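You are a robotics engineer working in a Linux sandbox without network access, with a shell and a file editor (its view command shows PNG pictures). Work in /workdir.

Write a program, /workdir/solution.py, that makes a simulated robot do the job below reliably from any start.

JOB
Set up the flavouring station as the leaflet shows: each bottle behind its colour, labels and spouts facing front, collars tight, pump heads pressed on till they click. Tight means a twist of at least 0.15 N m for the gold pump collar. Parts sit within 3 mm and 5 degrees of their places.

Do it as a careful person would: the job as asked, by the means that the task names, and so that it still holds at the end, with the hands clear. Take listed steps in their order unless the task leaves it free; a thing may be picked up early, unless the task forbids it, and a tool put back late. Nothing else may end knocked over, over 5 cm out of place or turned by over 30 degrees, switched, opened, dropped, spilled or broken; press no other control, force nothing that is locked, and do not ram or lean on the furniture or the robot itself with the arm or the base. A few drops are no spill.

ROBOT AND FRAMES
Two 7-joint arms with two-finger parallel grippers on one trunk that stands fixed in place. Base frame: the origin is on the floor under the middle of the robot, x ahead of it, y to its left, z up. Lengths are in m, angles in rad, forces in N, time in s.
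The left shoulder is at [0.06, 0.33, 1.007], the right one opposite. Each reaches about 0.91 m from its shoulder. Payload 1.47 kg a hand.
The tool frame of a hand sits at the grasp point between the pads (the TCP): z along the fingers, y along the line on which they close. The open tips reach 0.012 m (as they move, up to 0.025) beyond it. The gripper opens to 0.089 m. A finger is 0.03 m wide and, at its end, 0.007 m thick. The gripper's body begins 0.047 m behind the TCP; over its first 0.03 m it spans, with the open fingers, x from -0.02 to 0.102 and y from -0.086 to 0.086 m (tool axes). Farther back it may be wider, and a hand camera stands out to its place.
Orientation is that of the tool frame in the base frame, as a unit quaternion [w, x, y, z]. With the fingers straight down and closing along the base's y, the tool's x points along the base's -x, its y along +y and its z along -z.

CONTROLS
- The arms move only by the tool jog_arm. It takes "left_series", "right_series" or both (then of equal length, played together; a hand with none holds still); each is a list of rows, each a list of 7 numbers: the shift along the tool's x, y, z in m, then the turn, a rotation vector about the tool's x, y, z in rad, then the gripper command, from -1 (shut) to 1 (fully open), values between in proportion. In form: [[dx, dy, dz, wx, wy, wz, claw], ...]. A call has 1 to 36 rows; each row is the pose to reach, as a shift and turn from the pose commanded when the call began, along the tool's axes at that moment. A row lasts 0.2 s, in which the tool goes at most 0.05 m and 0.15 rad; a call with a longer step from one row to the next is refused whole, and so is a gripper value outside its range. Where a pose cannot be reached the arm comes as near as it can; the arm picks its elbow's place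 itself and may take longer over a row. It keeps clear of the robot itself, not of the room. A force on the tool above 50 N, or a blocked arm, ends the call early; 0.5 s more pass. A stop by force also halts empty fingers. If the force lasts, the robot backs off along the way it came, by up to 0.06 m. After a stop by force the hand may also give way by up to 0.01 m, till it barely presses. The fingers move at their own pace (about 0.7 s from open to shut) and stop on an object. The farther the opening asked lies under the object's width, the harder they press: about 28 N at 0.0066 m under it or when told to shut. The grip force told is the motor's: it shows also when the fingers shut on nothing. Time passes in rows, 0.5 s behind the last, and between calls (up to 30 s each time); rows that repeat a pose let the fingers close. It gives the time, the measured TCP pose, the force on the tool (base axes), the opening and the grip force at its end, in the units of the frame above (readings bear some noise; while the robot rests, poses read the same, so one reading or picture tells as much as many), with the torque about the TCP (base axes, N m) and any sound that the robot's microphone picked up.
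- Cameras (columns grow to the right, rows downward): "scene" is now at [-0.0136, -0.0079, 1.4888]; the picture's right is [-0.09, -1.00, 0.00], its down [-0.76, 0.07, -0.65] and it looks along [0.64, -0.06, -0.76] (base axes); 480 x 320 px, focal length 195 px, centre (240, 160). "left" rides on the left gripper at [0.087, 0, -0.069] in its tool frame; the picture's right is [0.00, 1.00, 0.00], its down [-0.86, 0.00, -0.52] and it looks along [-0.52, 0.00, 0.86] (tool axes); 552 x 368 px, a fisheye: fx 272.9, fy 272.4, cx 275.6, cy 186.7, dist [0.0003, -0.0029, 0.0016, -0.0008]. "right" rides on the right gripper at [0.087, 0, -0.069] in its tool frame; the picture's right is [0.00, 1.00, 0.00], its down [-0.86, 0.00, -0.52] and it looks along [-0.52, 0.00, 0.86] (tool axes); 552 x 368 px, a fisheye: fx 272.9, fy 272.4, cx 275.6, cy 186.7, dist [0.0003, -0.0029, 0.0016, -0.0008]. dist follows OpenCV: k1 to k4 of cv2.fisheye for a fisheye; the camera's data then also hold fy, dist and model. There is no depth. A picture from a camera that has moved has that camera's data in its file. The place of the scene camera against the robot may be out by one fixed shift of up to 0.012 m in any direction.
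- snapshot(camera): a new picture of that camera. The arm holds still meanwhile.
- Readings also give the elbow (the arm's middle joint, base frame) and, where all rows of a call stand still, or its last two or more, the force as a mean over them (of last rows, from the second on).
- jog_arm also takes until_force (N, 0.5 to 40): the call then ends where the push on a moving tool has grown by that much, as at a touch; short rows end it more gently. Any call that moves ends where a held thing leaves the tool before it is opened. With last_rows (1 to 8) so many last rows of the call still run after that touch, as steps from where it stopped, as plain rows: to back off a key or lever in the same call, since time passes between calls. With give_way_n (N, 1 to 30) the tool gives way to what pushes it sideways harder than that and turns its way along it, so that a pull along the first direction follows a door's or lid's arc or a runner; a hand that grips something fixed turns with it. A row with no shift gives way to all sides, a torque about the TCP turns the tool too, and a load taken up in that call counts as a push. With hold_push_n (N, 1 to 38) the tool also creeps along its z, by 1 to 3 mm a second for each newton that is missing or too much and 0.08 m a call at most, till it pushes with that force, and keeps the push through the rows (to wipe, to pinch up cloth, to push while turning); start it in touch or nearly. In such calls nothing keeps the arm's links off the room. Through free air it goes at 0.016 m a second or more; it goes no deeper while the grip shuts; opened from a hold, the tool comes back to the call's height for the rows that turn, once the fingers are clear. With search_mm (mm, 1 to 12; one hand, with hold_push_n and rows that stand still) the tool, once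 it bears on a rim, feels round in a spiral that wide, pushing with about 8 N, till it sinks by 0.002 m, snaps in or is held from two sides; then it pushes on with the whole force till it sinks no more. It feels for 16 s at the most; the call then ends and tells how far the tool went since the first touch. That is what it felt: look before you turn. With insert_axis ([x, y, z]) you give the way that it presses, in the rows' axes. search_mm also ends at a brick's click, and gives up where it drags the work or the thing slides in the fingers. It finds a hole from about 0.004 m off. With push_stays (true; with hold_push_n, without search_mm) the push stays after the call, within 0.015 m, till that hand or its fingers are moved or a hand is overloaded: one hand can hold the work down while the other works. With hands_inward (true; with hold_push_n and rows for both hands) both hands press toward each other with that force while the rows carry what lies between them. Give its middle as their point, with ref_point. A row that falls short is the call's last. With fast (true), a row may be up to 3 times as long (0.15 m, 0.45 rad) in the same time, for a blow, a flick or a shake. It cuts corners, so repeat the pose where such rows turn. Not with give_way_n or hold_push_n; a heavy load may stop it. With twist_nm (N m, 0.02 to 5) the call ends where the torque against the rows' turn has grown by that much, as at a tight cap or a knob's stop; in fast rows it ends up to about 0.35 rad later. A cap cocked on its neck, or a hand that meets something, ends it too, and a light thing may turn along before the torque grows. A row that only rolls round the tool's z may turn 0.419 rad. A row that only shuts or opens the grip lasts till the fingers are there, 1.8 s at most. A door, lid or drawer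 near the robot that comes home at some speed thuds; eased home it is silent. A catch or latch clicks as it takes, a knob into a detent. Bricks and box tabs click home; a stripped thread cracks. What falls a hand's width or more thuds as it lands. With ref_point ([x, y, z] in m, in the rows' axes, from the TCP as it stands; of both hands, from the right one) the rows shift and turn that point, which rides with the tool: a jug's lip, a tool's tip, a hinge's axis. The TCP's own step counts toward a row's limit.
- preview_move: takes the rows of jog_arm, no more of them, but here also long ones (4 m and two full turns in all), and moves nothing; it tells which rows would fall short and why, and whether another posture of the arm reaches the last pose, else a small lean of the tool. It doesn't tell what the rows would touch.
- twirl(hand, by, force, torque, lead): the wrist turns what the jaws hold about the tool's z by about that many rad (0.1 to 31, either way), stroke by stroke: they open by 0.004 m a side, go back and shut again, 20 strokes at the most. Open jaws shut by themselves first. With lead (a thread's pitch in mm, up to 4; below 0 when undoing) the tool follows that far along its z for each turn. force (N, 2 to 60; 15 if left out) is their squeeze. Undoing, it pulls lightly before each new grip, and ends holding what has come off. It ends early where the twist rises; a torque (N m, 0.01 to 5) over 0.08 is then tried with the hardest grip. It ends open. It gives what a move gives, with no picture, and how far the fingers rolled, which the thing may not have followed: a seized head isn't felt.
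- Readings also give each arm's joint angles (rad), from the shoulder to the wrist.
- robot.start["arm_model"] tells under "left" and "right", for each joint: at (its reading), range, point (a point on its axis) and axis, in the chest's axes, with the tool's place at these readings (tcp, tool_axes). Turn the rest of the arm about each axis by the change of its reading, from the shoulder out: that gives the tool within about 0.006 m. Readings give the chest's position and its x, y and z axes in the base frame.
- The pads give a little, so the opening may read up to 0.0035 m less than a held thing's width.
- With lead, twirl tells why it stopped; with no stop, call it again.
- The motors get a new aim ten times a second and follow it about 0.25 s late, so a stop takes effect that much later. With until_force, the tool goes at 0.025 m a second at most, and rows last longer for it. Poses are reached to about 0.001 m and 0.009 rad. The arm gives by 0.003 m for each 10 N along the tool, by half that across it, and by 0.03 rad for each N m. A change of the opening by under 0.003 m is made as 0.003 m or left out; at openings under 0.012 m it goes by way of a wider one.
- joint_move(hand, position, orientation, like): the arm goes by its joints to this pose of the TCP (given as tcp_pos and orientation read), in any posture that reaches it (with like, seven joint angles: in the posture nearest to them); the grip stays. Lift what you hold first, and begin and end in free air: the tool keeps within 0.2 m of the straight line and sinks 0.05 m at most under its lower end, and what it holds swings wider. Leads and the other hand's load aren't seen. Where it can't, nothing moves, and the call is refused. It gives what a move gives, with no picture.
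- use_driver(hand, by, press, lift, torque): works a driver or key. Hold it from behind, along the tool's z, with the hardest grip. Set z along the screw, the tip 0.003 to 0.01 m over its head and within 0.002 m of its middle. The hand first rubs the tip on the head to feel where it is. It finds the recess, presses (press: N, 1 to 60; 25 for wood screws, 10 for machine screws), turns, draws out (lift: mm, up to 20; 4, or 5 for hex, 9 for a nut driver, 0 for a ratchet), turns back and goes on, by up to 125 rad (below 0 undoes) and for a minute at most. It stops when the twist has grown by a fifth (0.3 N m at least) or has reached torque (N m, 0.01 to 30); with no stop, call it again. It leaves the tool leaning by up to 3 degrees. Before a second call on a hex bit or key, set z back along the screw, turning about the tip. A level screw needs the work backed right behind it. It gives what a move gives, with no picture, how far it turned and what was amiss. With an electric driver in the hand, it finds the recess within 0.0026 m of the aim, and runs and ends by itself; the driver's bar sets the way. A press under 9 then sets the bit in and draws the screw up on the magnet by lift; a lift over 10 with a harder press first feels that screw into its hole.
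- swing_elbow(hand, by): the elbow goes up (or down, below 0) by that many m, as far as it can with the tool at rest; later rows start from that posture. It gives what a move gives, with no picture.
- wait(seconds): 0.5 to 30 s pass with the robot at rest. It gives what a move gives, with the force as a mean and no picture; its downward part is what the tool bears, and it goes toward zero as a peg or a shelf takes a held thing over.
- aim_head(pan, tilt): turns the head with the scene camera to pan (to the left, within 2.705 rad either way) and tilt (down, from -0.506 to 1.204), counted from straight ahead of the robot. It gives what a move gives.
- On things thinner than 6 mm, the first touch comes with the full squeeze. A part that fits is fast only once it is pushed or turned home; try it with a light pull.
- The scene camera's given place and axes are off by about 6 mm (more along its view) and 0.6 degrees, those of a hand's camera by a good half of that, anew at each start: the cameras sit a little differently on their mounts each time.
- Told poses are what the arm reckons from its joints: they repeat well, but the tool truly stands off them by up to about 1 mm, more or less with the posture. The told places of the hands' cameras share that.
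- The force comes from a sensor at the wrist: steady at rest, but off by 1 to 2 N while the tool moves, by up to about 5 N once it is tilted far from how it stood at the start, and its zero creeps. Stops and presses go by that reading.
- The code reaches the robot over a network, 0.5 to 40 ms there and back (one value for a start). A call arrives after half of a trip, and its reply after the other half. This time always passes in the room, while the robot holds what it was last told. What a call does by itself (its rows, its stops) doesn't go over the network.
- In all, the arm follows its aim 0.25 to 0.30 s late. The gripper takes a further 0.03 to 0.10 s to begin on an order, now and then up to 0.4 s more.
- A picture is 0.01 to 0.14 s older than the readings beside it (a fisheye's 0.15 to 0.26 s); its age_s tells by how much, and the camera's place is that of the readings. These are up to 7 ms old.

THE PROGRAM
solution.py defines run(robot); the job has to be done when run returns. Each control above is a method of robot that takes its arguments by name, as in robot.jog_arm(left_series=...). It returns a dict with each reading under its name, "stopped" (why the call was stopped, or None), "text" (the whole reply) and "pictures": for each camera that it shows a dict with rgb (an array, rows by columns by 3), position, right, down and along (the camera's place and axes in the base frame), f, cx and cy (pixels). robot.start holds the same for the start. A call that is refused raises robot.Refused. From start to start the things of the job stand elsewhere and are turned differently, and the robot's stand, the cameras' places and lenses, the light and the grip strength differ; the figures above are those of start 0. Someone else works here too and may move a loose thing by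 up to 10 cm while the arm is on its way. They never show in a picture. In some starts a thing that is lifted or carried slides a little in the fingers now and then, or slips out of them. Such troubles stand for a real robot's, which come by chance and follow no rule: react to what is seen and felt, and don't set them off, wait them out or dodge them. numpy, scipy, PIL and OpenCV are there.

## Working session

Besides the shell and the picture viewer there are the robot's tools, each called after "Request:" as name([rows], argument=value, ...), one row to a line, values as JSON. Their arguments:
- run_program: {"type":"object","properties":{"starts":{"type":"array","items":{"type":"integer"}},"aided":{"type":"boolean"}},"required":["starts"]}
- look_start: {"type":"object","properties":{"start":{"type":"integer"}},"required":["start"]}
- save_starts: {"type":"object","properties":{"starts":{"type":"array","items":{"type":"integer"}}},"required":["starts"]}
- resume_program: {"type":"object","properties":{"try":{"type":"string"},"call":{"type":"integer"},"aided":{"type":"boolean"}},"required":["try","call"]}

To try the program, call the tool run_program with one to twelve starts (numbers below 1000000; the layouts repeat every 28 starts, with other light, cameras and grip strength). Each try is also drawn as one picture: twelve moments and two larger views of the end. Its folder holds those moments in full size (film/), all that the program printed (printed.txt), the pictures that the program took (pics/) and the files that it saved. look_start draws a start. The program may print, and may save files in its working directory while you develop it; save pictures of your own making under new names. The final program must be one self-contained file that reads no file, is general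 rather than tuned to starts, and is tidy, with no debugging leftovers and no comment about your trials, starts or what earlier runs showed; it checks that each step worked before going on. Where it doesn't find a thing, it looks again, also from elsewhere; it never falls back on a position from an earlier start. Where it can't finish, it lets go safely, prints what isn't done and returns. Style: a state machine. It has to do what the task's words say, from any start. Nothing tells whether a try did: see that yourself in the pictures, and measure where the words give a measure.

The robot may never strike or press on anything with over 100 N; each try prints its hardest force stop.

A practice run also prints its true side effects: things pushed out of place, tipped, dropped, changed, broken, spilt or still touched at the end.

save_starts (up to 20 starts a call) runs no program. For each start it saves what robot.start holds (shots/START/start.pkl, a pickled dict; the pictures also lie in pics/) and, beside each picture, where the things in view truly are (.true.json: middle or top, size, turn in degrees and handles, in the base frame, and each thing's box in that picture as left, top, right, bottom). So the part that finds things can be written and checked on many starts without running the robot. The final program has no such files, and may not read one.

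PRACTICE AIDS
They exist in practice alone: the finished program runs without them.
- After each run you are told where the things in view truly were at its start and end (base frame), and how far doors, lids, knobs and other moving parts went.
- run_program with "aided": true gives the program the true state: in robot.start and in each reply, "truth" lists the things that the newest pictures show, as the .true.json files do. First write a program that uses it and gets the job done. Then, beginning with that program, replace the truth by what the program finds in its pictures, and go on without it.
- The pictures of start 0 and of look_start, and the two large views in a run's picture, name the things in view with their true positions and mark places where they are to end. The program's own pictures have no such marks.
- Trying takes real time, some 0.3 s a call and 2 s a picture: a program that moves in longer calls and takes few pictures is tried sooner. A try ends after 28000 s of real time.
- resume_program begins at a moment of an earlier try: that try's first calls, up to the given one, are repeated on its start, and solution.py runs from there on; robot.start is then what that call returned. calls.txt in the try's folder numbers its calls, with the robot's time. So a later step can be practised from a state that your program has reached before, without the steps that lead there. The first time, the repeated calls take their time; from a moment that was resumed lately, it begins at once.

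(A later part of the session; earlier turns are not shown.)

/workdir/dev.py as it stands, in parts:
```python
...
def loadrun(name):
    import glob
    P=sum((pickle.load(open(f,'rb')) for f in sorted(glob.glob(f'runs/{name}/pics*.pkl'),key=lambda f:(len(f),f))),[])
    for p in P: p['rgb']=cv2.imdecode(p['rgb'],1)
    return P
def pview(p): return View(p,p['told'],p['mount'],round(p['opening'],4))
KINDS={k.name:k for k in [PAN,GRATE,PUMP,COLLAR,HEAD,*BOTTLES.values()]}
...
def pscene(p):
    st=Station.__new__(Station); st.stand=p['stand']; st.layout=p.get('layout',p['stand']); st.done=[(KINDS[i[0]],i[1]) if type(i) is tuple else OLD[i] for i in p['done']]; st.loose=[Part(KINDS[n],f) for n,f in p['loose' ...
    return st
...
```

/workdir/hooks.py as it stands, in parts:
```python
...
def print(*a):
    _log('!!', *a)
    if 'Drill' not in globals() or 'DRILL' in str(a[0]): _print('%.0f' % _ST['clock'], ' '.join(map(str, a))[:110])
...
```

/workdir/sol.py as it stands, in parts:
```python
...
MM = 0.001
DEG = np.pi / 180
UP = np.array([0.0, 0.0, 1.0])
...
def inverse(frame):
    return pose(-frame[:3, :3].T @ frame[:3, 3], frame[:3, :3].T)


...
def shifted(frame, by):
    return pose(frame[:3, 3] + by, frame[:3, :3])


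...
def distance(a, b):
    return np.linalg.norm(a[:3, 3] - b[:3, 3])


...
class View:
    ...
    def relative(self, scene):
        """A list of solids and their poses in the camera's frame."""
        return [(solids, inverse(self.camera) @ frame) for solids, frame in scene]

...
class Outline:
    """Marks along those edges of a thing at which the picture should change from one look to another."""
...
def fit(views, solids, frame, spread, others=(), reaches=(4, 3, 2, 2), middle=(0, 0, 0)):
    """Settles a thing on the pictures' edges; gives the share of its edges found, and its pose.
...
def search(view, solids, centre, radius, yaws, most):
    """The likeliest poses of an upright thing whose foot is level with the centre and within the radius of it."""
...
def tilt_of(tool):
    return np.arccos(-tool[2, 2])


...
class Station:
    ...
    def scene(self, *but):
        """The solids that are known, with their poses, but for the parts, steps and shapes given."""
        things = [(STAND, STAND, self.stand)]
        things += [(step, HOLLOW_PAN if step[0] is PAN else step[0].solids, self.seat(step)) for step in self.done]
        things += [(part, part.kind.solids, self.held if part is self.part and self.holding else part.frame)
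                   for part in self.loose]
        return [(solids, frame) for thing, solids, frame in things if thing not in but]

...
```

View /workdir/v/a.png

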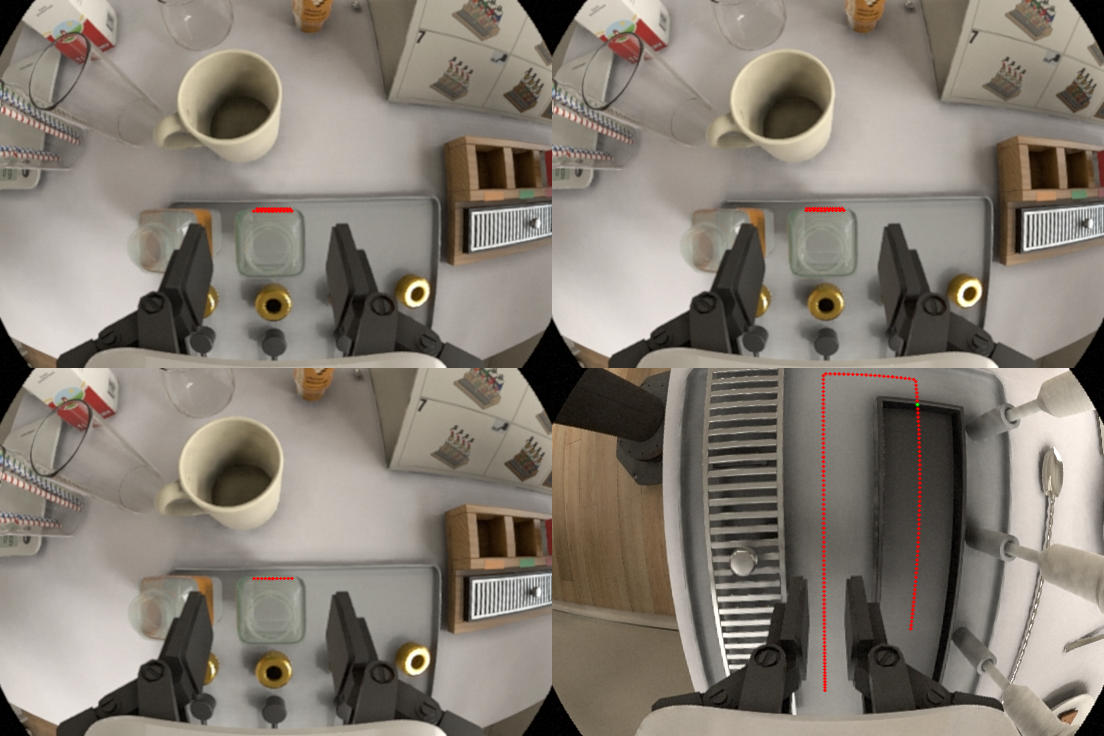

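```bash
cd /workdir && cat > a8.py <<'E'
from dev import *
import sys
for s in range(100+int(sys.argv[1]),112,2):
    P=loadrun('020_start%d'%s); o=''
    for p in P:
        if p['tag']=='close_in' and 'bottle' in p['part'][0]:
            v=pview(p); kind=KINDS[p['part'][0]]; F=p['part'][1]; st=pscene(p); others=[(so,f) for so,f in st.scene() if distance(f,F)>.001]
            r=[]
            for so in (kind.solids,kind.detail):
                n=len(Outline(v,so,inverse(v.camera)@F,v.relative(others)).points)
                ff=lambda F:fit([v],so,F,(2,2,.05,.1,.1,1),others,(6,4,3,2),np.multiply(kind.pinch,MM)*UP)
                sh,G=ff(F); bad=max(ff(shifted(F,d))[0] for d in ((.012,0,0),(-.012,0,0),(0,.012,0),(0,-.012,0),(.03,0,0),(-.03,0,0),(0,.03,0),(0,-.03,0)))
                r.append('%d %.2f/%.2f %s'%(n,sh,bad,((G-F)[:2,3]*1e3).round(1)))
            print(s,kind.name[0],'t%.0f'%(tilt_of(v.tool)/DEG),' | '.join(r),flush=True)
E
(OMP_NUM_THREADS=1 python3 a8.py 0 > /tmp/a1 & OMP_NUM_THREADS=1 python3 a8.py 1 > /tmp/a2; wait); cat /tmp/a1 /tmp/a2 | sed -E 's/ +/ /g' | sort -t t -k2 | head -45
```

```text
111 g t20 42 0.84/0.47 [1.5 0.2] | 88 0.45/0.23 [1.8 2.1]
111 r t20 42 0.89/0.45 [0.7 0. ] | 88 0.50/0.32 [1. 1.6]
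111 b t20 42 0.94/0.49 [ 1.2 -0.4] | 88 0.54/0.32 [1.7 0. ]
111 o t20 43 0.86/0.47 [1.7 0.4] | 89 0.54/0.35 [1.8 2. ]
109 g t20 44 0.79/0.45 [1. 0.7] | 91 0.71/0.45 [1.3 0.5]
102 b t20 45 0.81/0.51 [ 1.7 -0.4] | 91 0.51/0.37 [ 1.8 -0.6]
102 g t20 45 0.83/0.58 [ 1.4 -0.1] | 92 0.57/0.26 [1.6 0. ]
109 r t20 45 0.87/0.46 [0.7 0.4] | 90 0.72/0.29 [0.9 0.3]
110 r t20 46 0.75/0.37 [ 0.9 -0.5] | 90 0.75/0.41 [ 1.4 -0.3]
109 o t20 46 0.79/0.49 [ 1.9 -0.2] | 93 0.58/0.53 [2.1 1.6]
110 b t20 46 0.80/0.53 [ 1.6 -0.2] | 91 0.69/0.42 [ 1.8 -0.1]
106 g t20 46 0.82/0.48 [0.9 0.1] | 91 0.69/0.51 [1.1 0.3]
110 g t20 46 0.84/0.42 [1.2 0.1] | 92 0.73/0.37 [1.5 0. ]
102 r t20 46 0.86/0.45 [0.8 0.4] | 93 0.43/0.28 [1.3 0.6]
107 b t20 46 0.88/0.45 [1.7 0. ] | 112 0.63/0.37 [ 1.9 -1.7]
110 o t20 46 0.89/0.43 [ 0.8 -0.1] | 92 0.62/0.43 [1. 1.5]
102 o t20 47 0.76/0.48 [ 0.9 -0.3] | 94 0.47/0.32 [1. 1.9]
106 o t20 47 0.85/0.44 [1. 0.] | 93 0.54/0.38 [1.1 1.6]
106 r t20 48 0.84/0.40 [1.2 0.1] | 94 0.69/0.45 [1.7 0.1]
100 o t25 46 0.78/0.80 [0.5 0.4] | 104 0.63/0.39 [0.7 2. ]
105 o t25 48 0.76/0.53 [1.2 0.5] | 87 0.62/0.40 [1.4 1.7]
103 o t25 49 0.76/0.42 [1.1 0.7] | 92 0.57/0.38 [1.3 2.4]
106 b t25 49 0.84/0.47 [ 1.2 -0.2] | 92 0.68/0.34 [1.4 0.1]
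109 b t25 51 0.77/0.49 [ 1.1 -0.1] | 93 0.70/0.38 [1.3 0.2]
108 r t35 0 0.00/0.12 [0. 0.] | 26 0.85/0.53 [0.7 0.7]
103 g t35 12 0.00/0.05 [0. 0.] | 38 0.91/0.39 [1.9 1.6]
105 g t35 13 0.05/0.13 [0.6 0.1] | 35 0.70/0.46 [2. 0.8]
105 g t35 35 0.00/0.06 [0. 0.] | 61 0.83/0.47 [1.2 0.7]
105 g t35 37 0.00/0.04 [0. 0.] | 59 0.92/0.43 [2. 1.7]
104 b t35 39 0.57/0.68 [1. 0.3] | 65 0.60/0.73 [1. 0.6]
104 b t35 41 0.56/0.59 [1.1 0. ] | 67 0.66/0.56 [1.4 2.4]
100 g t35 47 0.59/0.55 [ 1.1 -0.3] | 77 0.64/0.39 [1.2 0. ]
100 g t35 47 0.62/0.77 [ 0.8 -0.7] | 77 0.64/0.39 [0.8 0.4]
101 b t40 0 0.00/0.46 [0. 0.] | 25 1.00/0.86 [0.1 0. ]
103 b t45 0 0.00/0.00 [0. 0.] | 0 0.00/0.70 [0. 0.]
100 b t45 0 0.00/0.01 [0. 0.] | 0 0.00/0.41 [0. 0.]
105 r t45 0 0.00/0.02 [0. 0.] | 0 0.00/0.38 [0. 0.]
103 r t45 0 0.00/0.02 [0. 0.] | 0 0.00/0.48 [0. 0.]
100 r t45 0 0.00/0.03 [0. 0.] | 0 0.00/0.41 [0. 0.]
105 b t45 0 0.00/0.93 [0. 0.] | 0 0.00/0.93 [0. 0.]
108 b t50 0 0.00/0.06 [0. 0.] | 31 1.00/0.77 [0.1 0.7]
```

```bash
cd /workdir && python3 - <<'E'
import re,glob,collections,numpy as np
np.set_printoptions(precision=2,suppress=True)
S=collections.defaultdict(list)
for d in sorted(glob.glob('runs/017_*')+glob.glob('runs/019_*')+glob.glob('runs/016_*')):
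    st=None; t=0
    for l in open(d+'/log.txt'):
        m=re.match(r"([A-Z_]+) \('([a-z ]*)'",l)
        if m: st=m[2].split()[-1]
        m=re.search(r'(left|right) tilt (\d+)',l)
        if m and l.startswith('  part'): t=int(m[2])
        m=re.match(r'  (part|seen|lifted|carried|stand) [a-z ]*\[([^\]]*)\]',l)
        if m and st=='bottle':
            e=np.array(m[2].split(),float)
            if abs(e).max()<4: S[(t>32,m[1])].append(e)
for k,v in sorted(S.items()): print(k,len(v),np.mean(v,0),np.std(v,0))
E
```

```text
(False, 'carried') 64 [ 0.04 -0.12  0.24] [0.7  0.62 0.82]
(False, 'lifted') 65 [ 0.02 -0.18  0.04] [0.72 0.61 0.59]
(False, 'part') 66 [-0.92 -0.32 -0.11] [0.54 0.64 0.43]
(False, 'seen') 66 [ 0.1  -0.31  0.02] [0.65 0.75 0.48]
(False, 'stand') 89 [-0.62 -0.24  0.02] [0.6  0.74 0.44]
(True, 'carried') 16 [-1.44 -0.31 -0.03] [0.7  0.39 0.66]
(True, 'lifted') 17 [-1.34 -0.39 -0.23] [0.72 0.42 0.64]
(True, 'part') 18 [-1.17 -0.37 -0.06] [0.51 0.58 0.55]
(True, 'seen') 18 [-1.17 -0.37 -0.06] [0.51 0.58 0.55]
(True, 'stand') 26 [-0.78  0.   -0.04] [0.56 0.72 0.51]
```

```bash
cd /workdir && wc -l src/*.py && cat src/p1_geometry.py src/p2_shapes.py
```

```text
  161 src/p1_geometry.py
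  117 src/p2_shapes.py
  323 src/p3_vision.py
  276 src/p4_arm.py
  234 src/p5_plan.py
  727 src/p6_job.py
 1838 total
"""Sets up the flavouring station: pan, grate, bottles, pumps, collars and heads, in the leaflet's order."""
from copy import copy
from dataclasses import dataclass
from functools import lru_cache
from itertools import islice, product
from operator import itemgetter

import cv2
import numpy as np
from scipy.spatial import ConvexHull
from scipy.spatial.transform import Rotation

MM = 0.001
DEG = np.pi / 180
UP = np.array([0.0, 0.0, 1.0])
by_first = itemgetter(0)


# ---------------------------------------------------------------- poses (4 x 4 matrices)

def pose(position=(0, 0, 0), axes=None):
    result = np.eye(4)
    result[:3, 3] = position
    if axes is not None:
        result[:3, :3] = axes
    return result


def turn(x=0.0, y=0.0, z=0.0):
    return cv2.Rodrigues(np.array([x, y, z], float))[0]


def screw(six):
    """The pose made of a shift and a rotation vector."""
    return pose(six[:3], turn(*six[3:]))


def unscrew(frame):
    return np.r_[frame[:3, 3], Rotation.from_matrix(frame[:3, :3]).as_rotvec()]


def inverse(frame):
    return pose(-frame[:3, :3].T @ frame[:3, 3], frame[:3, :3].T)


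def carry(frame, points):
    return np.asarray(points) @ frame[:3, :3].T + frame[:3, 3]


def shifted(frame, by):
    return pose(frame[:3, 3] + by, frame[:3, :3])


def pivot(point, axes):
    """A turn about a point."""
    return pose(point, axes) @ pose(np.negative(point))


def distance(a, b):
    return np.linalg.norm(a[:3, 3] - b[:3, 3])


def angle_between(a, b):
    return np.linalg.norm(unscrew(inverse(a) @ b)[3:])


def heading(frame):
    return np.arctan2(frame[1, 0] - frame[0, 1], frame[0, 0] + frame[1, 1])


def lean(frame):
    return np.arccos(np.clip(frame[2, 2], -1, 1))


def unit(vectors):
    return vectors / (np.linalg.norm(vectors, axis=-1, keepdims=True) + 1e-12)


def swing(start, goal):
    """The shortest turn that takes one direction to another."""
    return turn(*unit(np.cross(start, goal)) * np.arccos(np.clip(np.dot(start, goal), -1, 1)))


def lattice(xs, ys, zs):
    return np.stack(np.meshgrid(xs, ys, zs), axis=-1).reshape(-1, 3)


# ---------------------------------------------------------------- shapes (given in mm)

class Solid:
    """A convex piece of a thing. Its look names the colour that tells it from its surroundings."""

    def __init__(self, corners, look=None):
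        corners = np.array(corners, float) * MM
        hull = ConvexHull(corners)
        self.look, self.corners = look, corners
        self.planes = np.unique(hull.equations.round(7), axis=0)
        self.centre = (corners.min(0) + corners.max(0)) / 2
        self.radius = np.linalg.norm(corners - self.centre, axis=1).max()
        rows = []
        for face, others in enumerate(hull.neighbors):
            for corner, other in enumerate(others):
                normals = hull.equations[[face, other], :3]
                if face < other and normals[0] @ normals[1] < 0.9999:
                    a, b = corners[np.delete(hull.simplices[face], corner)]
                    count = max(1, round(np.linalg.norm(b - a) / (2.5 * MM)))
                    rows += [(a + (b - a) * (k + 0.5) / count, unit(b - a), *normals) for k in range(count)]
        self.marks = np.array(rows).transpose(1, 0, 2)
        self.points = self.marks[0]

    def entry(self, eye, rays):
        """How far each ray runs before it enters the solid."""
        depth = np.full(len(rays), np.inf)
        offset = self.centre - eye
        near = offset @ offset - (rays @ offset) ** 2 < self.radius ** 2
        slope = rays[near] @ self.planes[:, :3].T
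        reach = -(self.planes[:, :3] @ eye + self.planes[:, 3]) / np.where(slope == 0, 1e-12, slope)
        enter = np.where(slope < 0, reach, -np.inf).max(1)
        leave = np.where(slope >= 0, reach, np.inf).min(1)
        depth[near] = np.where((enter < leave) & (enter > 0), enter, np.inf)
        return depth

    def gaps(self, points):
        """A lower bound of the distance of each point."""
        return (self.planes[:, :3] @ points.T + self.planes[:, 3:]).max(0)


def box(xs, ys, zs, look=None):
    return Solid([(x, y, z) for x in xs for y in ys for z in zs], look)


def lathe(rings, look=None, sides=32):
    """A round solid from (diameter, height) pairs."""
    angles = np.arange(sides) * 2 * np.pi / sides
    return Solid([(d / 2 * np.cos(a), d / 2 * np.sin(a), z) for d, z in rings for a in angles], look)


def rod(diameter, low, high, look=None):
    return lathe([(diameter, low), (diameter, high)], look)


def pipe(diameter, start, end, look=None):
    ring = carry(pose(axes=swing(UP, unit(np.subtract(end, start)))), [turn(z=a * DEG)[0] for a in range(0, 360, 30)])
    return Solid(np.vstack([ring * diameter / 2 + point for point in (start, end)]), look)


def slab(length, width, radius, zs, look=None):
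    """A block with rounded upright edges."""
    angles = np.linspace(0, np.pi / 2, 4)
    return Solid([(sx * (length / 2 - radius + radius * np.cos(a)), sy * (width / 2 - radius + radius * np.sin(a)), z)
                  for a in angles for sx in (-1, 1) for sy in (-1, 1) for z in zs], look)


def bounds(solids, frame):
    """The least and the greatest coordinates of a thing."""
    corners = carry(frame, np.vstack([solid.corners for solid in solids]))
    return corners.min(0), corners.max(0)


def foot(solids, frame):
    return bounds(solids, frame)[0][2]


# Every thing has its origin under its middle, z up and, once it is in its place, x pointing away from the robot.
POCKETS = {"blue": -99, "red": -33, "green": 33, "orange": 99}

STAND = [box((-72, 72), (-138, 138), (0, 19), "wood"), box((2.3, 71.7), (-138, 138), (19, 46), "wood")]
STAND += [box((2.1, 10.9), (y - 17, y + 17), (31, 46.2), colour) for colour, y in POCKETS.items()]


def bottle_shape(colour, glass=None):
    return [slab(48.2, 48.2, 7.7, (45, 88.8), colour), box((-24.3, 0), (-15.2, 15.2), (53.3, 79.9), "white"),
            slab(46, 46, 7.7, (0, 45), glass), slab(46, 46, 7.7, (88.8, 94), glass), lathe([(46, 94), (27, 105)], glass),
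            rod(26, 105, 124, glass)]


PAN_SHAPE = [box((-25.9, 25.9), (-124.9, 124.9), (0, 16), "black")]
HOLLOW_PAN = [box((-25.9, 25.9), (-124.9, 124.9), (0, 3), "black")]
HOLLOW_PAN += [box((23 * side, 25.9 * side), (-124.9, 124.9), (0, 16), "black") for side in (-1, 1)]
HOLLOW_PAN += [box((-25.9, 25.9), (122 * side, 124.9 * side), (0, 16), "black") for side in (-1, 1)]
GRATE_SHAPE = [box((-22.2, 22.2), (-121.5, 121.5), (4, 10.5), "shiny"), rod(13, 10.5, 25, "shiny")]
GRATE_SHAPE += [box((-19.3, 19.3), (8 * k + 1.8, 8 * k + 6.2), (9, 10.55), "black") for k in range(-15, 15)]
COLLAR_SHAPE = [lathe([(35.5, 0), (35.5, 19), (31, 21)], "gold"), rod(16.2, 20, 21.1)]
HOLLOW_COLLAR = [lathe([(35.5, 19), (31, 21)], "gold"), rod(16.2, 18.9, 21.1)]
HOLLOW_COLLAR += [Solid([turn(z=(first + more) * DEG) @ (radius, 0, z) for more in (0, 15, 30) for radius in (15, 17.8)
                         for z in (0, 19)], "gold") for first in range(0, 360, 30)]
PUMP_SHAPE = [rod(26.7, 113.2, 115.8, "white"), rod(15.7, 115.8, 130, "black"), rod(12.8, 130, 140.6, "black"),
              rod(6.6, 140.6, 150, "black"), rod(17, 72, 113), box((-2.5, 2.5), (-2.5, 2.5), (0, 72))]
HEAD_SHAPE = [rod(23.4, 0, 20, "black"), rod(25.5, 20, 22, "black"), rod(7, -0.1, 1, "pit"),
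              pipe(6.6, (0, 0, 17.4), (-46.5, 0, 15.5), "black"), pipe(6, (-45, 0, 15.5), (-52.5, 0, 6.5), "black")]


def diameters(height, width):
    return [[turn(z=angle * DEG) @ (side * width / 2, 0, height) for side in (-1, 1)] for angle in range(0, 180, 15)]


# The pairs of points on which the pads can close, however a part lies.
PAN_CLASPS = [((side * 23, 0, 14), (side * 26, 0, 14)) for side in (-1, 1)]
GRATE_CLASPS = diameters(19, 14)
BOTTLE_CLASPS = diameters(78, 48)[::6]
PUMP_CLASPS = diameters(124, 16) + diameters(92, 17)
COLLAR_CLASPS = diameters(11, 35.5) + [((0, 0, 0), (0, 0, 21))]
HEAD_CLASPS = [((0, -12, 11), (0, 12, 11)), ((0, 0, 0), (0, 0, 22)), ((12, 0, 9), (-55, 0, 9))]


@dataclass(eq=False)
class Kind:
    """What is known of a kind of part. Lengths are in mm, angles in degrees."""
    name: str
    solids: list
    clasps: list
    patch: tuple              # the look, radius and height of the piece that shows it from afar, however it lies
    width: float              # between the pads
    opening: float            # of the fingers as they come and go
    pinch: tuple              # where the pads' lowest corner goes
    yaws: tuple               # of the hand against the part; none for a round part
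    seat: tuple               # x and z of its place on the stand
    mouth: float              # how far above its place it can first catch on something
    home: float               # how far above its place it may seem to stop, as it can slide in the fingers
    approach: tuple           # how far before its place the hand stops to look
    standoff: tuple           # how far back and up from the grasp, and at what tilt, the hand looks at it
    zone: tuple               # where, from the stand, it is looked for first
    slant: float = 0          # how far back the camera must stay to see its sides
    sure: float = 0.5         # the share of its edges that a close look must find
    leans: tuple = (0,)       # by which the hand may lean toward the robot as it takes the part
    lift: tuple = (0, 0, 25)  # the way out of its tray or rack
    rests: float = 4          # height of its foot over the table as it waits
    afar: list = None         # its shape for the first search
    detail: list = None       # and for telling which way up it lies
    corner: tuple = None      # of a flat part that goes into a recess


PAN = Kind("drip pan", PAN_SHAPE, PAN_CLASPS, ("black", 26, 8), 3, 18, (-24.5, 0, 8), (-90, 90), (-32.3, 12), 7, 1.8, (75,),
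           (60, 130, 20), (-110, -300), sure=0.78, leans=(0, 8, 16), lift=(-15, 0, 25), corner=(25.9, 124.9))
GRATE = Kind("grate", GRATE_SHAPE, GRATE_CLASPS, ("ribbed", 22, 8), 14, 34, (0, 0, 13), tuple(range(-45, 46, 5)), (-32.3, 16),
             12, 3, (62,), (50, 75, 20), (-200, -270), rests=11, afar=[box((-22, 22), (-121, 121), (4, 10.5), "ribbed")],
             corner=(22, 121))
BOTTLES = {colour: Kind(f"{colour} bottle", bottle_shape(colour), BOTTLE_CLASPS, (colour, 26, 67), 48, 57, (0, 0, 76), (0,),
                        (38, 12), 34, 28, (60,), (120, 65, 35), (-60, 300), slant=120, sure=0.6,
                        detail=bottle_shape(colour, "shiny")) for colour in POCKETS}
PUMP = Kind("pump", PUMP_SHAPE, PUMP_CLASPS, ("black", 10, 128), 16, 40, (0, 0, 118.5), (), (38, 24), 112, 24, (60,),
            (45, 50, 25), (-30, -300), lift=(0, 0, 60))
COLLAR = Kind("collar", COLLAR_SHAPE, COLLAR_CLASPS, ("gold", 17, 10), 35, 48, (0, 0, 8.5), (), (38, 131), 43, 19, (100, 40),
              (45, 50, 20), (-140, 300), detail=HOLLOW_COLLAR)
HEAD = Kind("head", HEAD_SHAPE, HEAD_CLASPS, ("black", 13, 11), 24, 38, (0, 0, 4), tuple(range(-15, 16, 5)), (38, 171), 3, 19,
            (100, 40), (60, 50, 20), (-170, 300))

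THREAD_ANGLE = 1080 * DEG
THREAD_LENGTH = 9 * MM
HEAD_TRAVEL = 8 * MM
HEAD_HEIGHT = 22 * MM


def finger_tip(opening):
    """How far the finger tips stand out beyond the TCP."""
    return np.sqrt(0.055 ** 2 - (opening / 2 - 0.0089) ** 2) - 0.03004


@lru_cache(None)
def finger_shape(opening):
    """The fingers and their links in the tool frame."""
    inner, tip = opening / 2 / MM, finger_tip(opening) / MM
    solids = []
    for side in (-1, 1):
        def piece(half, outline, look=None):
            return Solid([(x, side * (inner + y), tip + z) for x in (-half, half) for y, z in outline], look)
        solids += [piece(13.8, [(-0.2, -3.2), (1.8, -3.2), (1.8, -38.8), (-0.2, -38.8)], "black"),
                   piece(14.5, [(1.8, -2.1), (7.9, -2.1), (9.4, -40.8), (1.8, -40.8)], "black"),
                   piece(19, [(3, -41), (16, -40), (19, -48), (33, -57), (35, -66), (3, -66)])]
    return solids


HAND_BODY = [box((-20, 102), (-45, 45), (-80, -47)), box((-38, 38), (-55, 55), (-170, -75)),
             box((-48, 48), (-48, 48), (-290, -170)), pipe(110, (-76, -60, -247), (-76, 60, -247))]


def hand_shape(opening):
    return finger_shape(opening) + HAND_BODY
```

```bash
cd /workdir && cat src/p3_vision.py
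```

```text
# ---------------------------------------------------------------- seeing

def ribs(grey):
    """High where fine stripes cover an area, low at single edges."""
    ripple = cv2.GaussianBlur(np.abs(grey - cv2.GaussianBlur(grey, (0, 0), 2)), (0, 0), 1.5)
    return cv2.medianBlur((150 * np.tanh(ripple / 10)).astype(np.uint8), 25).astype(np.float32)


LOOKS = {
    "black": lambda r, g, b: -(r + g + b) / 3,
    "pit": lambda r, g, b: -(r + g + b) / 1.5,
    "white": lambda r, g, b: (r + g + b) / 3,
    "wood": lambda r, g, b: r - b,
    "gold": lambda r, g, b: np.minimum(r, 1.4 * g) - b,
    "orange": lambda r, g, b: 3 * np.minimum(r - g, g - b),
    "green": lambda r, g, b: g - np.maximum(r, b) + (g - r) / 2,
    "red": lambda r, g, b: r - g - np.abs(g - b),
    "blue": lambda r, g, b: b - np.maximum(r, g) + (b - r) / 2,
    "ribbed": lambda r, g, b: ribs(g),
    "shiny": lambda r, g, b: 0 * r,
    None: lambda r, g, b: 0 * r,
}
LOOK = {look: index for index, look in enumerate(LOOKS)}


def camera_pose(picture):
    axes = np.array([picture[key] for key in ("right", "down", "along")]).T
    return pose(picture["position"], Rotation.from_matrix(axes).as_matrix())


class View:
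    """One picture of a hand camera, with a map for each look that is high where that look is."""

    def __init__(self, picture, told_mount, mount, opening):
        self.tool = camera_pose(picture) @ inverse(told_mount)
        self.camera = self.tool @ mount
        self.opening = opening
        self.focal = np.array([picture["f"], picture["fy"]])
        self.centre = np.array([picture["cx"], picture["cy"]]) - 0.5
        self.bend = np.r_[picture["dist"][::-1], 1]
        self.rgb = picture["rgb"]
        self.size = np.array(self.rgb.shape[1::-1])
        rgb = cv2.GaussianBlur(self.rgb.astype(np.float32), (0, 0), 0.6)
        few = rgb[::4, ::4].reshape(-1, 3)
        grey = few[(few.min(1) > 0.7 * few.max(1)) & (few.min(1) > 50) & (few.max(1) < 250)]
        if len(grey) > 100:
            rgb /= np.median(grey / grey.mean(1, keepdims=True), axis=0)
        self.maps = np.array([look(*cv2.split(rgb)) for look in LOOKS.values()])
        self.free = self.free_area(finger_shape(opening), inverse(mount))

    def free_area(self, solids, frame):
        """The pixels inside the lens's circle that the hand does not cover."""
        covered = np.ones(self.rgb.shape[:2], np.uint8)
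        cv2.circle(covered, tuple(map(int, self.centre)), int(0.98 * self.focal[0]), 0, -1)
        covered[:2] = covered[int(0.89 * self.size[1]):] = covered[:, :2] = covered[:, -2:] = 1
        for solid in solids:
            cv2.fillConvexPoly(covered, cv2.convexHull(self.pixels(carry(frame, solid.points)).round().astype(np.int32)), 1)
        return cv2.dilate(covered, np.ones((5, 5))) == 0

    def with_fingers(self):
        other = copy(self)
        other.free = self.free_area([], None)
        return other

    def relative(self, scene):
        """A list of solids and their poses in the camera's frame."""
        return [(solids, inverse(self.camera) @ frame) for solids, frame in scene]

    def pixels(self, points):
        """Where points of the camera's frame lie in the picture."""
        across = np.hypot(points[..., 0], points[..., 1]) + 1e-9
        angle = np.arctan2(across, points[..., 2])
        return self.centre + self.focal * points[..., :2] * (angle * np.polyval(self.bend, angle ** 2) / across)[..., None]

    def rays(self, pixels):
        flat = (pixels - self.centre) / self.focal
        bent = np.linalg.norm(flat, axis=-1, keepdims=True) + 1e-9
        angle = bent / np.polyval(self.bend, bent ** 2)
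        return np.concatenate([flat / bent * np.sin(angle), np.cos(angle)], axis=-1)

    def shows(self, pixels):
        nearest = np.clip(pixels + 0.5, 0, self.size - 1).astype(int)
        return self.free[nearest[..., 1], nearest[..., 0]]

    def sample(self, looks, pixels):
        pixels = np.clip(pixels, 0, self.size - 1.001)
        corner = pixels.astype(int)
        (u, v), (a, b) = np.moveaxis(corner, -1, 0), np.moveaxis(pixels - corner, -1, 0)
        return ((1 - b) * ((1 - a) * self.maps[looks, v, u] + a * self.maps[looks, v, u + 1])
                + b * ((1 - a) * self.maps[looks, v + 1, u] + a * self.maps[looks, v + 1, u + 1]))

    def light(self, pixels):
        return self.sample(LOOK["white"], pixels) + 20


def cast(scene, rays):
    """Depth and look of what each ray meets first. The scene lists (solids, pose in the camera's frame)."""
    depths, looks = np.full(len(rays), np.inf), np.full(len(rays), LOOK[None])
    for solids, frame in scene:
        eye, local = inverse(frame)[:3, 3], rays @ frame[:3, :3]
        for solid in solids:
            depth = solid.entry(eye, local)
            looks[depth < depths] = LOOK[solid.look]
            depths = np.minimum(depth, depths)
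    return depths, looks


def thinned(keep, most):
    chosen = np.flatnonzero(keep)
    return chosen[np.linspace(0, len(chosen) - 1, min(len(chosen), most)).astype(int)]


class Outline:
    """Marks along those edges of a thing at which the picture should change from one look to another."""

    def __init__(self, view, solids, frame, others=(), most=400):
        eye = inverse(frame)[:3, 3]
        points, tangents, normals_a, normals_b = np.concatenate([solid.marks for solid in solids], axis=1)
        front_a, front_b = (((eye - points) * normals).sum(1) > 0 for normals in (normals_a, normals_b))
        keep = (front_a != front_b) | (front_a & ((normals_a * normals_b).sum(1) < 0.8))
        keep = thinned(keep & view.shows(view.pixels(carry(frame, points))), 3 * most)
        points, tangents = points[keep], tangents[keep]
        pixels, normals, length = self.lines(view, frame, points, tangents)
        probes = view.rays(np.vstack([pixels + k * normals for k in (0, -0.4, 0.4, -2, 2)]))
        depths, looks = (values.reshape(5, -1) for values in cast([(solids, frame), *others], probes))
        ranges = np.linalg.norm(carry(frame, points), axis=1)
        keep = (depths[0] > ranges - 0.7 * MM) & (length > 0.3 * view.focal[0] * MM / ranges)
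        keep = thinned(keep & (looks[1] != looks[2]) & (looks[1:3] == looks[3:]).all(0), most)
        self.points, self.tangents, self.pixels, self.normals = points[keep], tangents[keep], pixels[keep], normals[keep]
        self.inner, self.outer = looks[1:3, keep]
        self.leeway = np.clip(0.7 * MM * view.focal[0] / ranges[keep], 1, 2)
        self.either_way = np.minimum(self.inner, self.outer) == LOOK["shiny"]
        self.inner[self.either_way] = LOOK["white"]
        crowding = np.exp(6 * ((self.normals @ self.normals.T) ** 2 - 1)).sum(1) ** -0.6
        self.weights = crowding / (crowding.sum() + 1e-9) * min(1, len(keep) / 15)

    @staticmethod
    def lines(view, frame, points, tangents):
        pixels = view.pixels(carry(frame, points))
        along = view.pixels(carry(frame, points + MM * tangents)) - pixels
        return pixels, unit(along) @ [[0, 1], [-1, 0]], np.linalg.norm(along, axis=1)

    def signal(self, view, pixels):
        """What should fall across each mark, from its inner side to its outer."""
        return view.sample(self.inner, pixels) - view.sample(self.outer, pixels)

    def measure(self, view, reach):
        """Looks for each mark's edge within reach pixels; gives its offset along the normal and its clearness."""
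        steps = np.arange(-reach - 1, reach + 1.01, 0.5)
        lines = self.pixels + steps[:, None, None] * self.normals
        aside = self.normals @ [[0, 1], [-1, 0]]
        profile = sum(self.signal(view, lines + k * aside) for k in (-1, 0, 1)) / 3
        fall = profile[:-2] - profile[2:]
        fall = np.where(self.either_way, np.abs(fall), fall)
        peak = (fall[1:-1] >= fall[:-2]) & (fall[1:-1] > fall[2:])
        best = (np.where(peak, fall[1:-1], 0) * np.exp(-0.5 * (steps[2:-2, None] / reach) ** 2)).argmax(0)
        marks = np.arange(len(best))
        before, at, after = (fall[best + k, marks] for k in range(3))
        offsets = steps[best + 2] + 0.25 * (after - before) / np.maximum(2 * at - before - after, 1e-6)
        clearness = np.clip(at / view.light(self.pixels) / 0.06 - 0.2, 0, 1) * peak[best, marks]
        return np.where(clearness > 0, offsets, 0), clearness

    def agreement(self, view, frame, shifts, width):
        """How well the picture bears the outline out (at most 1) for each shift of the frame."""
        _, normals, _ = self.lines(view, frame, self.points, self.tangents)
        pixels = view.pixels(carry(frame, self.points) + shifts[:, None])
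        fall = self.signal(view, pixels - width * normals) - self.signal(view, pixels + width * normals)
        fall = np.where(self.either_way, np.abs(fall), fall)
        shown = view.shows(pixels) * self.weights
        return (np.tanh(fall / view.light(pixels) / 0.2) * shown).sum(1) / np.maximum(shown.sum(1), 0.8)


def refine(sights, spread, reaches=(5, 3, 2, 2)):
    """Fits parameters so that modelled edges fall on the pictures' edges.

    Each sight is (view, solids, place, others): place(x) is the thing's pose in the camera's frame and others
    the scene round it. Spread is how far each parameter is expected to lie from zero.
    Gives the parameters and, for each sight, the share of marks that found their edge."""
    spread = np.array(spread, float)
    x = np.zeros(len(spread))
    for reach in reaches:
        outlines = [Outline(view, solids, place(x * spread), others) for view, solids, place, others in sights]
        found = [outline.measure(sight[0], reach) for outline, sight in zip(outlines, sights)]
        clear = np.concatenate([clearness for _, clearness in found])
        trust = np.concatenate([np.full(len(c), min(1, 40 / max(len(c), 1)) / 0.3 ** 2) for _, c in found])

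        def misses(x):
            return np.concatenate([((view.pixels(carry(place(x * spread), o.points)) - o.pixels) * o.normals).sum(1) - f[0]
                                   for (view, _, place, _), o, f in zip(sights, outlines, found)])
        start, miss = x, misses(x)
        slopes = np.array([(misses(x + 0.01 * step) - miss) / 0.01 for step in np.eye(len(x))]).T
        for scale in (reach, reach / 2, reach / 3, reach / 4, reach / 4):
            weights = trust * clear / (1 + ((miss + slopes @ (x - start)) / scale) ** 2) ** 2
            normal = slopes.T @ (weights[:, None] * slopes) + np.eye(len(x))
            x = np.linalg.solve(normal, slopes.T @ (weights * (slopes @ start - miss)))
    close = np.abs(misses(x)) < np.concatenate([o.leeway for o in outlines])
    hits = np.split(clear * close, np.cumsum([len(o.points) for o in outlines])[:-1])
    return x * spread, [h @ o.weights for h, o in zip(hits, outlines)]


def sweep(view, solids, frame, radius, step, turns=(0,), others=()):
    """Tries a thing at level shifts and turns round a pose; gives the agreement and the pose of the best."""
    to_camera = inverse(view.camera)
    outline = Outline(view, solids, to_camera @ frame, view.relative(others), most=90)
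    if len(outline.points) < 10:
        return 0.0, frame
    grid = np.arange(-radius, radius + step / 2, step)
    shifts = lattice(grid, grid, [0])
    width = max(1.2, 0.7 * step * view.focal[0] / np.linalg.norm(frame[:3, 3] - view.camera[:3, 3]))
    frames = [pose(frame[:3, 3], turn(z=angle) @ frame[:3, :3]) for angle in turns]
    scores = np.array([outline.agreement(view, to_camera @ f, shifts @ to_camera[:3, :3].T, width) for f in frames])
    which, where = np.unravel_index(scores.argmax(), scores.shape)
    return scores[which, where], shifted(frames[which], shifts[where])


def fit(views, solids, frame, spread, others=(), reaches=(4, 3, 2, 2), middle=(0, 0, 0)):
    """Settles a thing on the pictures' edges; gives the share of its edges found, and its pose.
    Spread is how far it may shift along and turn about its own axes (mm, degrees), at its middle."""
    def moved(x):
        return frame @ pose(x[:3]) @ pivot(middle, turn(*x[3:]))
    sights = [(view, solids, lambda x, view=view: inverse(view.camera) @ moved(x), view.relative(others)) for view in views]
    x, shares = refine(sights, np.multiply(spread, [MM] * 3 + [DEG] * 3), reaches)
    return np.mean(shares), moved(x)


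def in_sight(view, solids, frame, others):
    """Whether a picture would show enough of a thing to judge by."""
    return len(Outline(view, solids, inverse(view.camera) @ frame, view.relative(others)).points) >= 14


def search(view, solids, centre, radius, yaws, most):
    """The likeliest poses of an upright thing whose foot is level with the centre and within the radius of it."""
    points = np.vstack([solid.points for solid in solids if solid.look])
    arm = np.linalg.norm(points[:, :2], axis=1).max()
    step, cell = (6 * MM, 48 * MM) if arm > 0.1 else (3 * MM, 30 * MM)
    turns = np.arange(-15 * DEG, 15.1 * DEG, min(1.3 * step / arm, 10 * DEG)) if yaws else [0]
    grid = np.arange(-radius, radius + cell, 2 * cell)
    spots = [centre + (x, y, 0) for x in grid for y in grid if np.hypot(x, y) < radius + cell]
    found = sorted((sweep(view, solids, pose(spot, turn(z=yaw * DEG)), cell, step, turns)
                    for spot in spots for yaw in yaws or [0]), key=lambda item: -item[0])
    poses = []
    for score, frame in found:
        if score > 0.4 and all(distance(frame, other) > 15 * MM for other in poses):
            poses.append(frame)
    return poses[:most]


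def patchiness(view, kind, points):
    """How clearly (at most 1) a picture shows a round patch of a kind's look and size at each point."""
    look, radius, _ = kind.patch
    local = carry(inverse(view.camera), points)
    pixels, sizes = view.pixels(local)[:, None], radius * MM * view.focal[0] / np.linalg.norm(local, axis=1)
    rings = sizes[:, None, None] * [turn(z=angle * DEG)[0, :2] for angle in range(0, 360, 30)]
    inner, outer = (view.sample(LOOK[look], pixels + share * rings) for share in (0.7, 1.5))
    return np.tanh((inner - outer) / view.light(pixels + 1.5 * rings) / 0.3).mean(1) * view.shows(pixels[:, 0])


def find_patches(views, kind, points, known, most):
    """The points at which all pictures show a patch of a kind that none of the known things accounts for."""
    scores = np.ones(len(points))
    for view in views:
        scores = np.minimum(scores, patchiness(view, kind, points))
        points, scores = points[scores > 0.3], scores[scores > 0.3]
    for view in views:
        local = carry(inverse(view.camera), points)
        depths = cast(view.relative(known), unit(local))[0]
        alike = cast(view.relative([thing for thing in known if thing[0] is kind.solids]), unit(local))[0]
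        scores[(depths < np.linalg.norm(local, axis=1)) | np.isfinite(alike)] = 0
    for solids, frame in known:
        scores[np.min([solid.gaps(carry(inverse(frame), points)) for solid in solids], axis=0) < 6 * MM] = 0
    found = []
    while len(found) < most and scores.max(initial=0) > 0:
        found.append(points[scores.argmax()])
        scores[np.linalg.norm(points - found[-1], axis=1) < 2.5 * kind.patch[1] * MM] = 0
    return found


def attitudes(kind):
    """Turns that cover the ways in which a part can lie."""
    if kind.corner:
        return [turn(z=yaw * DEG) @ turn(x=roll * DEG) @ turn(y=pitch * DEG)
                for yaw in range(-90, 90, 3) for roll in (-5, 0, 5) for pitch in (-20, 0, 20)]
    return [turn(z=yaw) @ turn(y=slant * DEG) @ turn(z=spin * DEG) for slant in range(0, 181, 18)
            for yaw in np.linspace(0, 2 * np.pi, 1 + int(20 * np.sin(slant * DEG)), endpoint=False)
            for spin in (range(0, 360, 18) if kind.yaws else [0])]


def oddness(frame):
    """A handicap for a part that neither stands nor lies flat."""
    return 0.08 * abs(np.sin(2 * lean(frame)))


def find_pose(views, kind, point, others, table):
    """How sure it is that a part lies with its patch near a point, in whatever way, and its pose."""
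    middle, across = kind.patch[2] * MM * UP, np.linspace(-1, 1, 5) * max(0.45 * kind.patch[1], 6) * MM
    sight = np.mean([view.camera[:3, 3] for view in views], axis=0) - point
    aside, guesses = lattice(across, across, [0]), []
    for axes in attitudes(kind):
        frame, scores = pose(point - axes @ middle, axes), 0
        above = foot(kind.solids, frame) - table
        if above > -0.03:
            rises = np.arange(max(2 * MM - above, -0.032), 0.033, 8 * MM)[:6]
            shifts = np.vstack([aside + sight * rise / sight[2] for rise in rises])
            for view in views:
                to_camera = inverse(view.camera)
                outline = Outline(view, kind.afar or kind.detail or kind.solids, to_camera @ frame, most=50)
                scores += outline.agreement(view, to_camera @ frame, shifts @ to_camera[:3, :3].T, 3)
            guesses.append((scores.max() / len(views) - oddness(frame), shifted(frame, shifts[scores.argmax()])))
    spread = (4, 4, 4, 12, 12, 12 if kind.yaws else 0.01)
    found = [fit(views, kind.detail or kind.solids, frame, spread, others, (7, 5, 3, 2, 2), middle)
             for _, frame in sorted(guesses, key=by_first)[-50:]]
    return max(((share, frame) for share, frame in found if foot(kind.solids, frame) > table - 5 * MM),
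               key=lambda item: item[0] - oddness(item[1]), default=(0, pose(point)))


def fit_fingers(views, mount):
    """The shift of a camera on its mount at which the pictures show the open fingers."""
    fingers, across = finger_shape(views[0].opening), np.arange(-9, 9.1, 1.5)
    shifts = MM * lattice(across, across, 2 * across)
    scores = sum(Outline(view, fingers, inverse(mount)).agreement(view, inverse(mount), shifts, 2.5) for view in views)
    return pose(-shifts[scores.argmax()])
```

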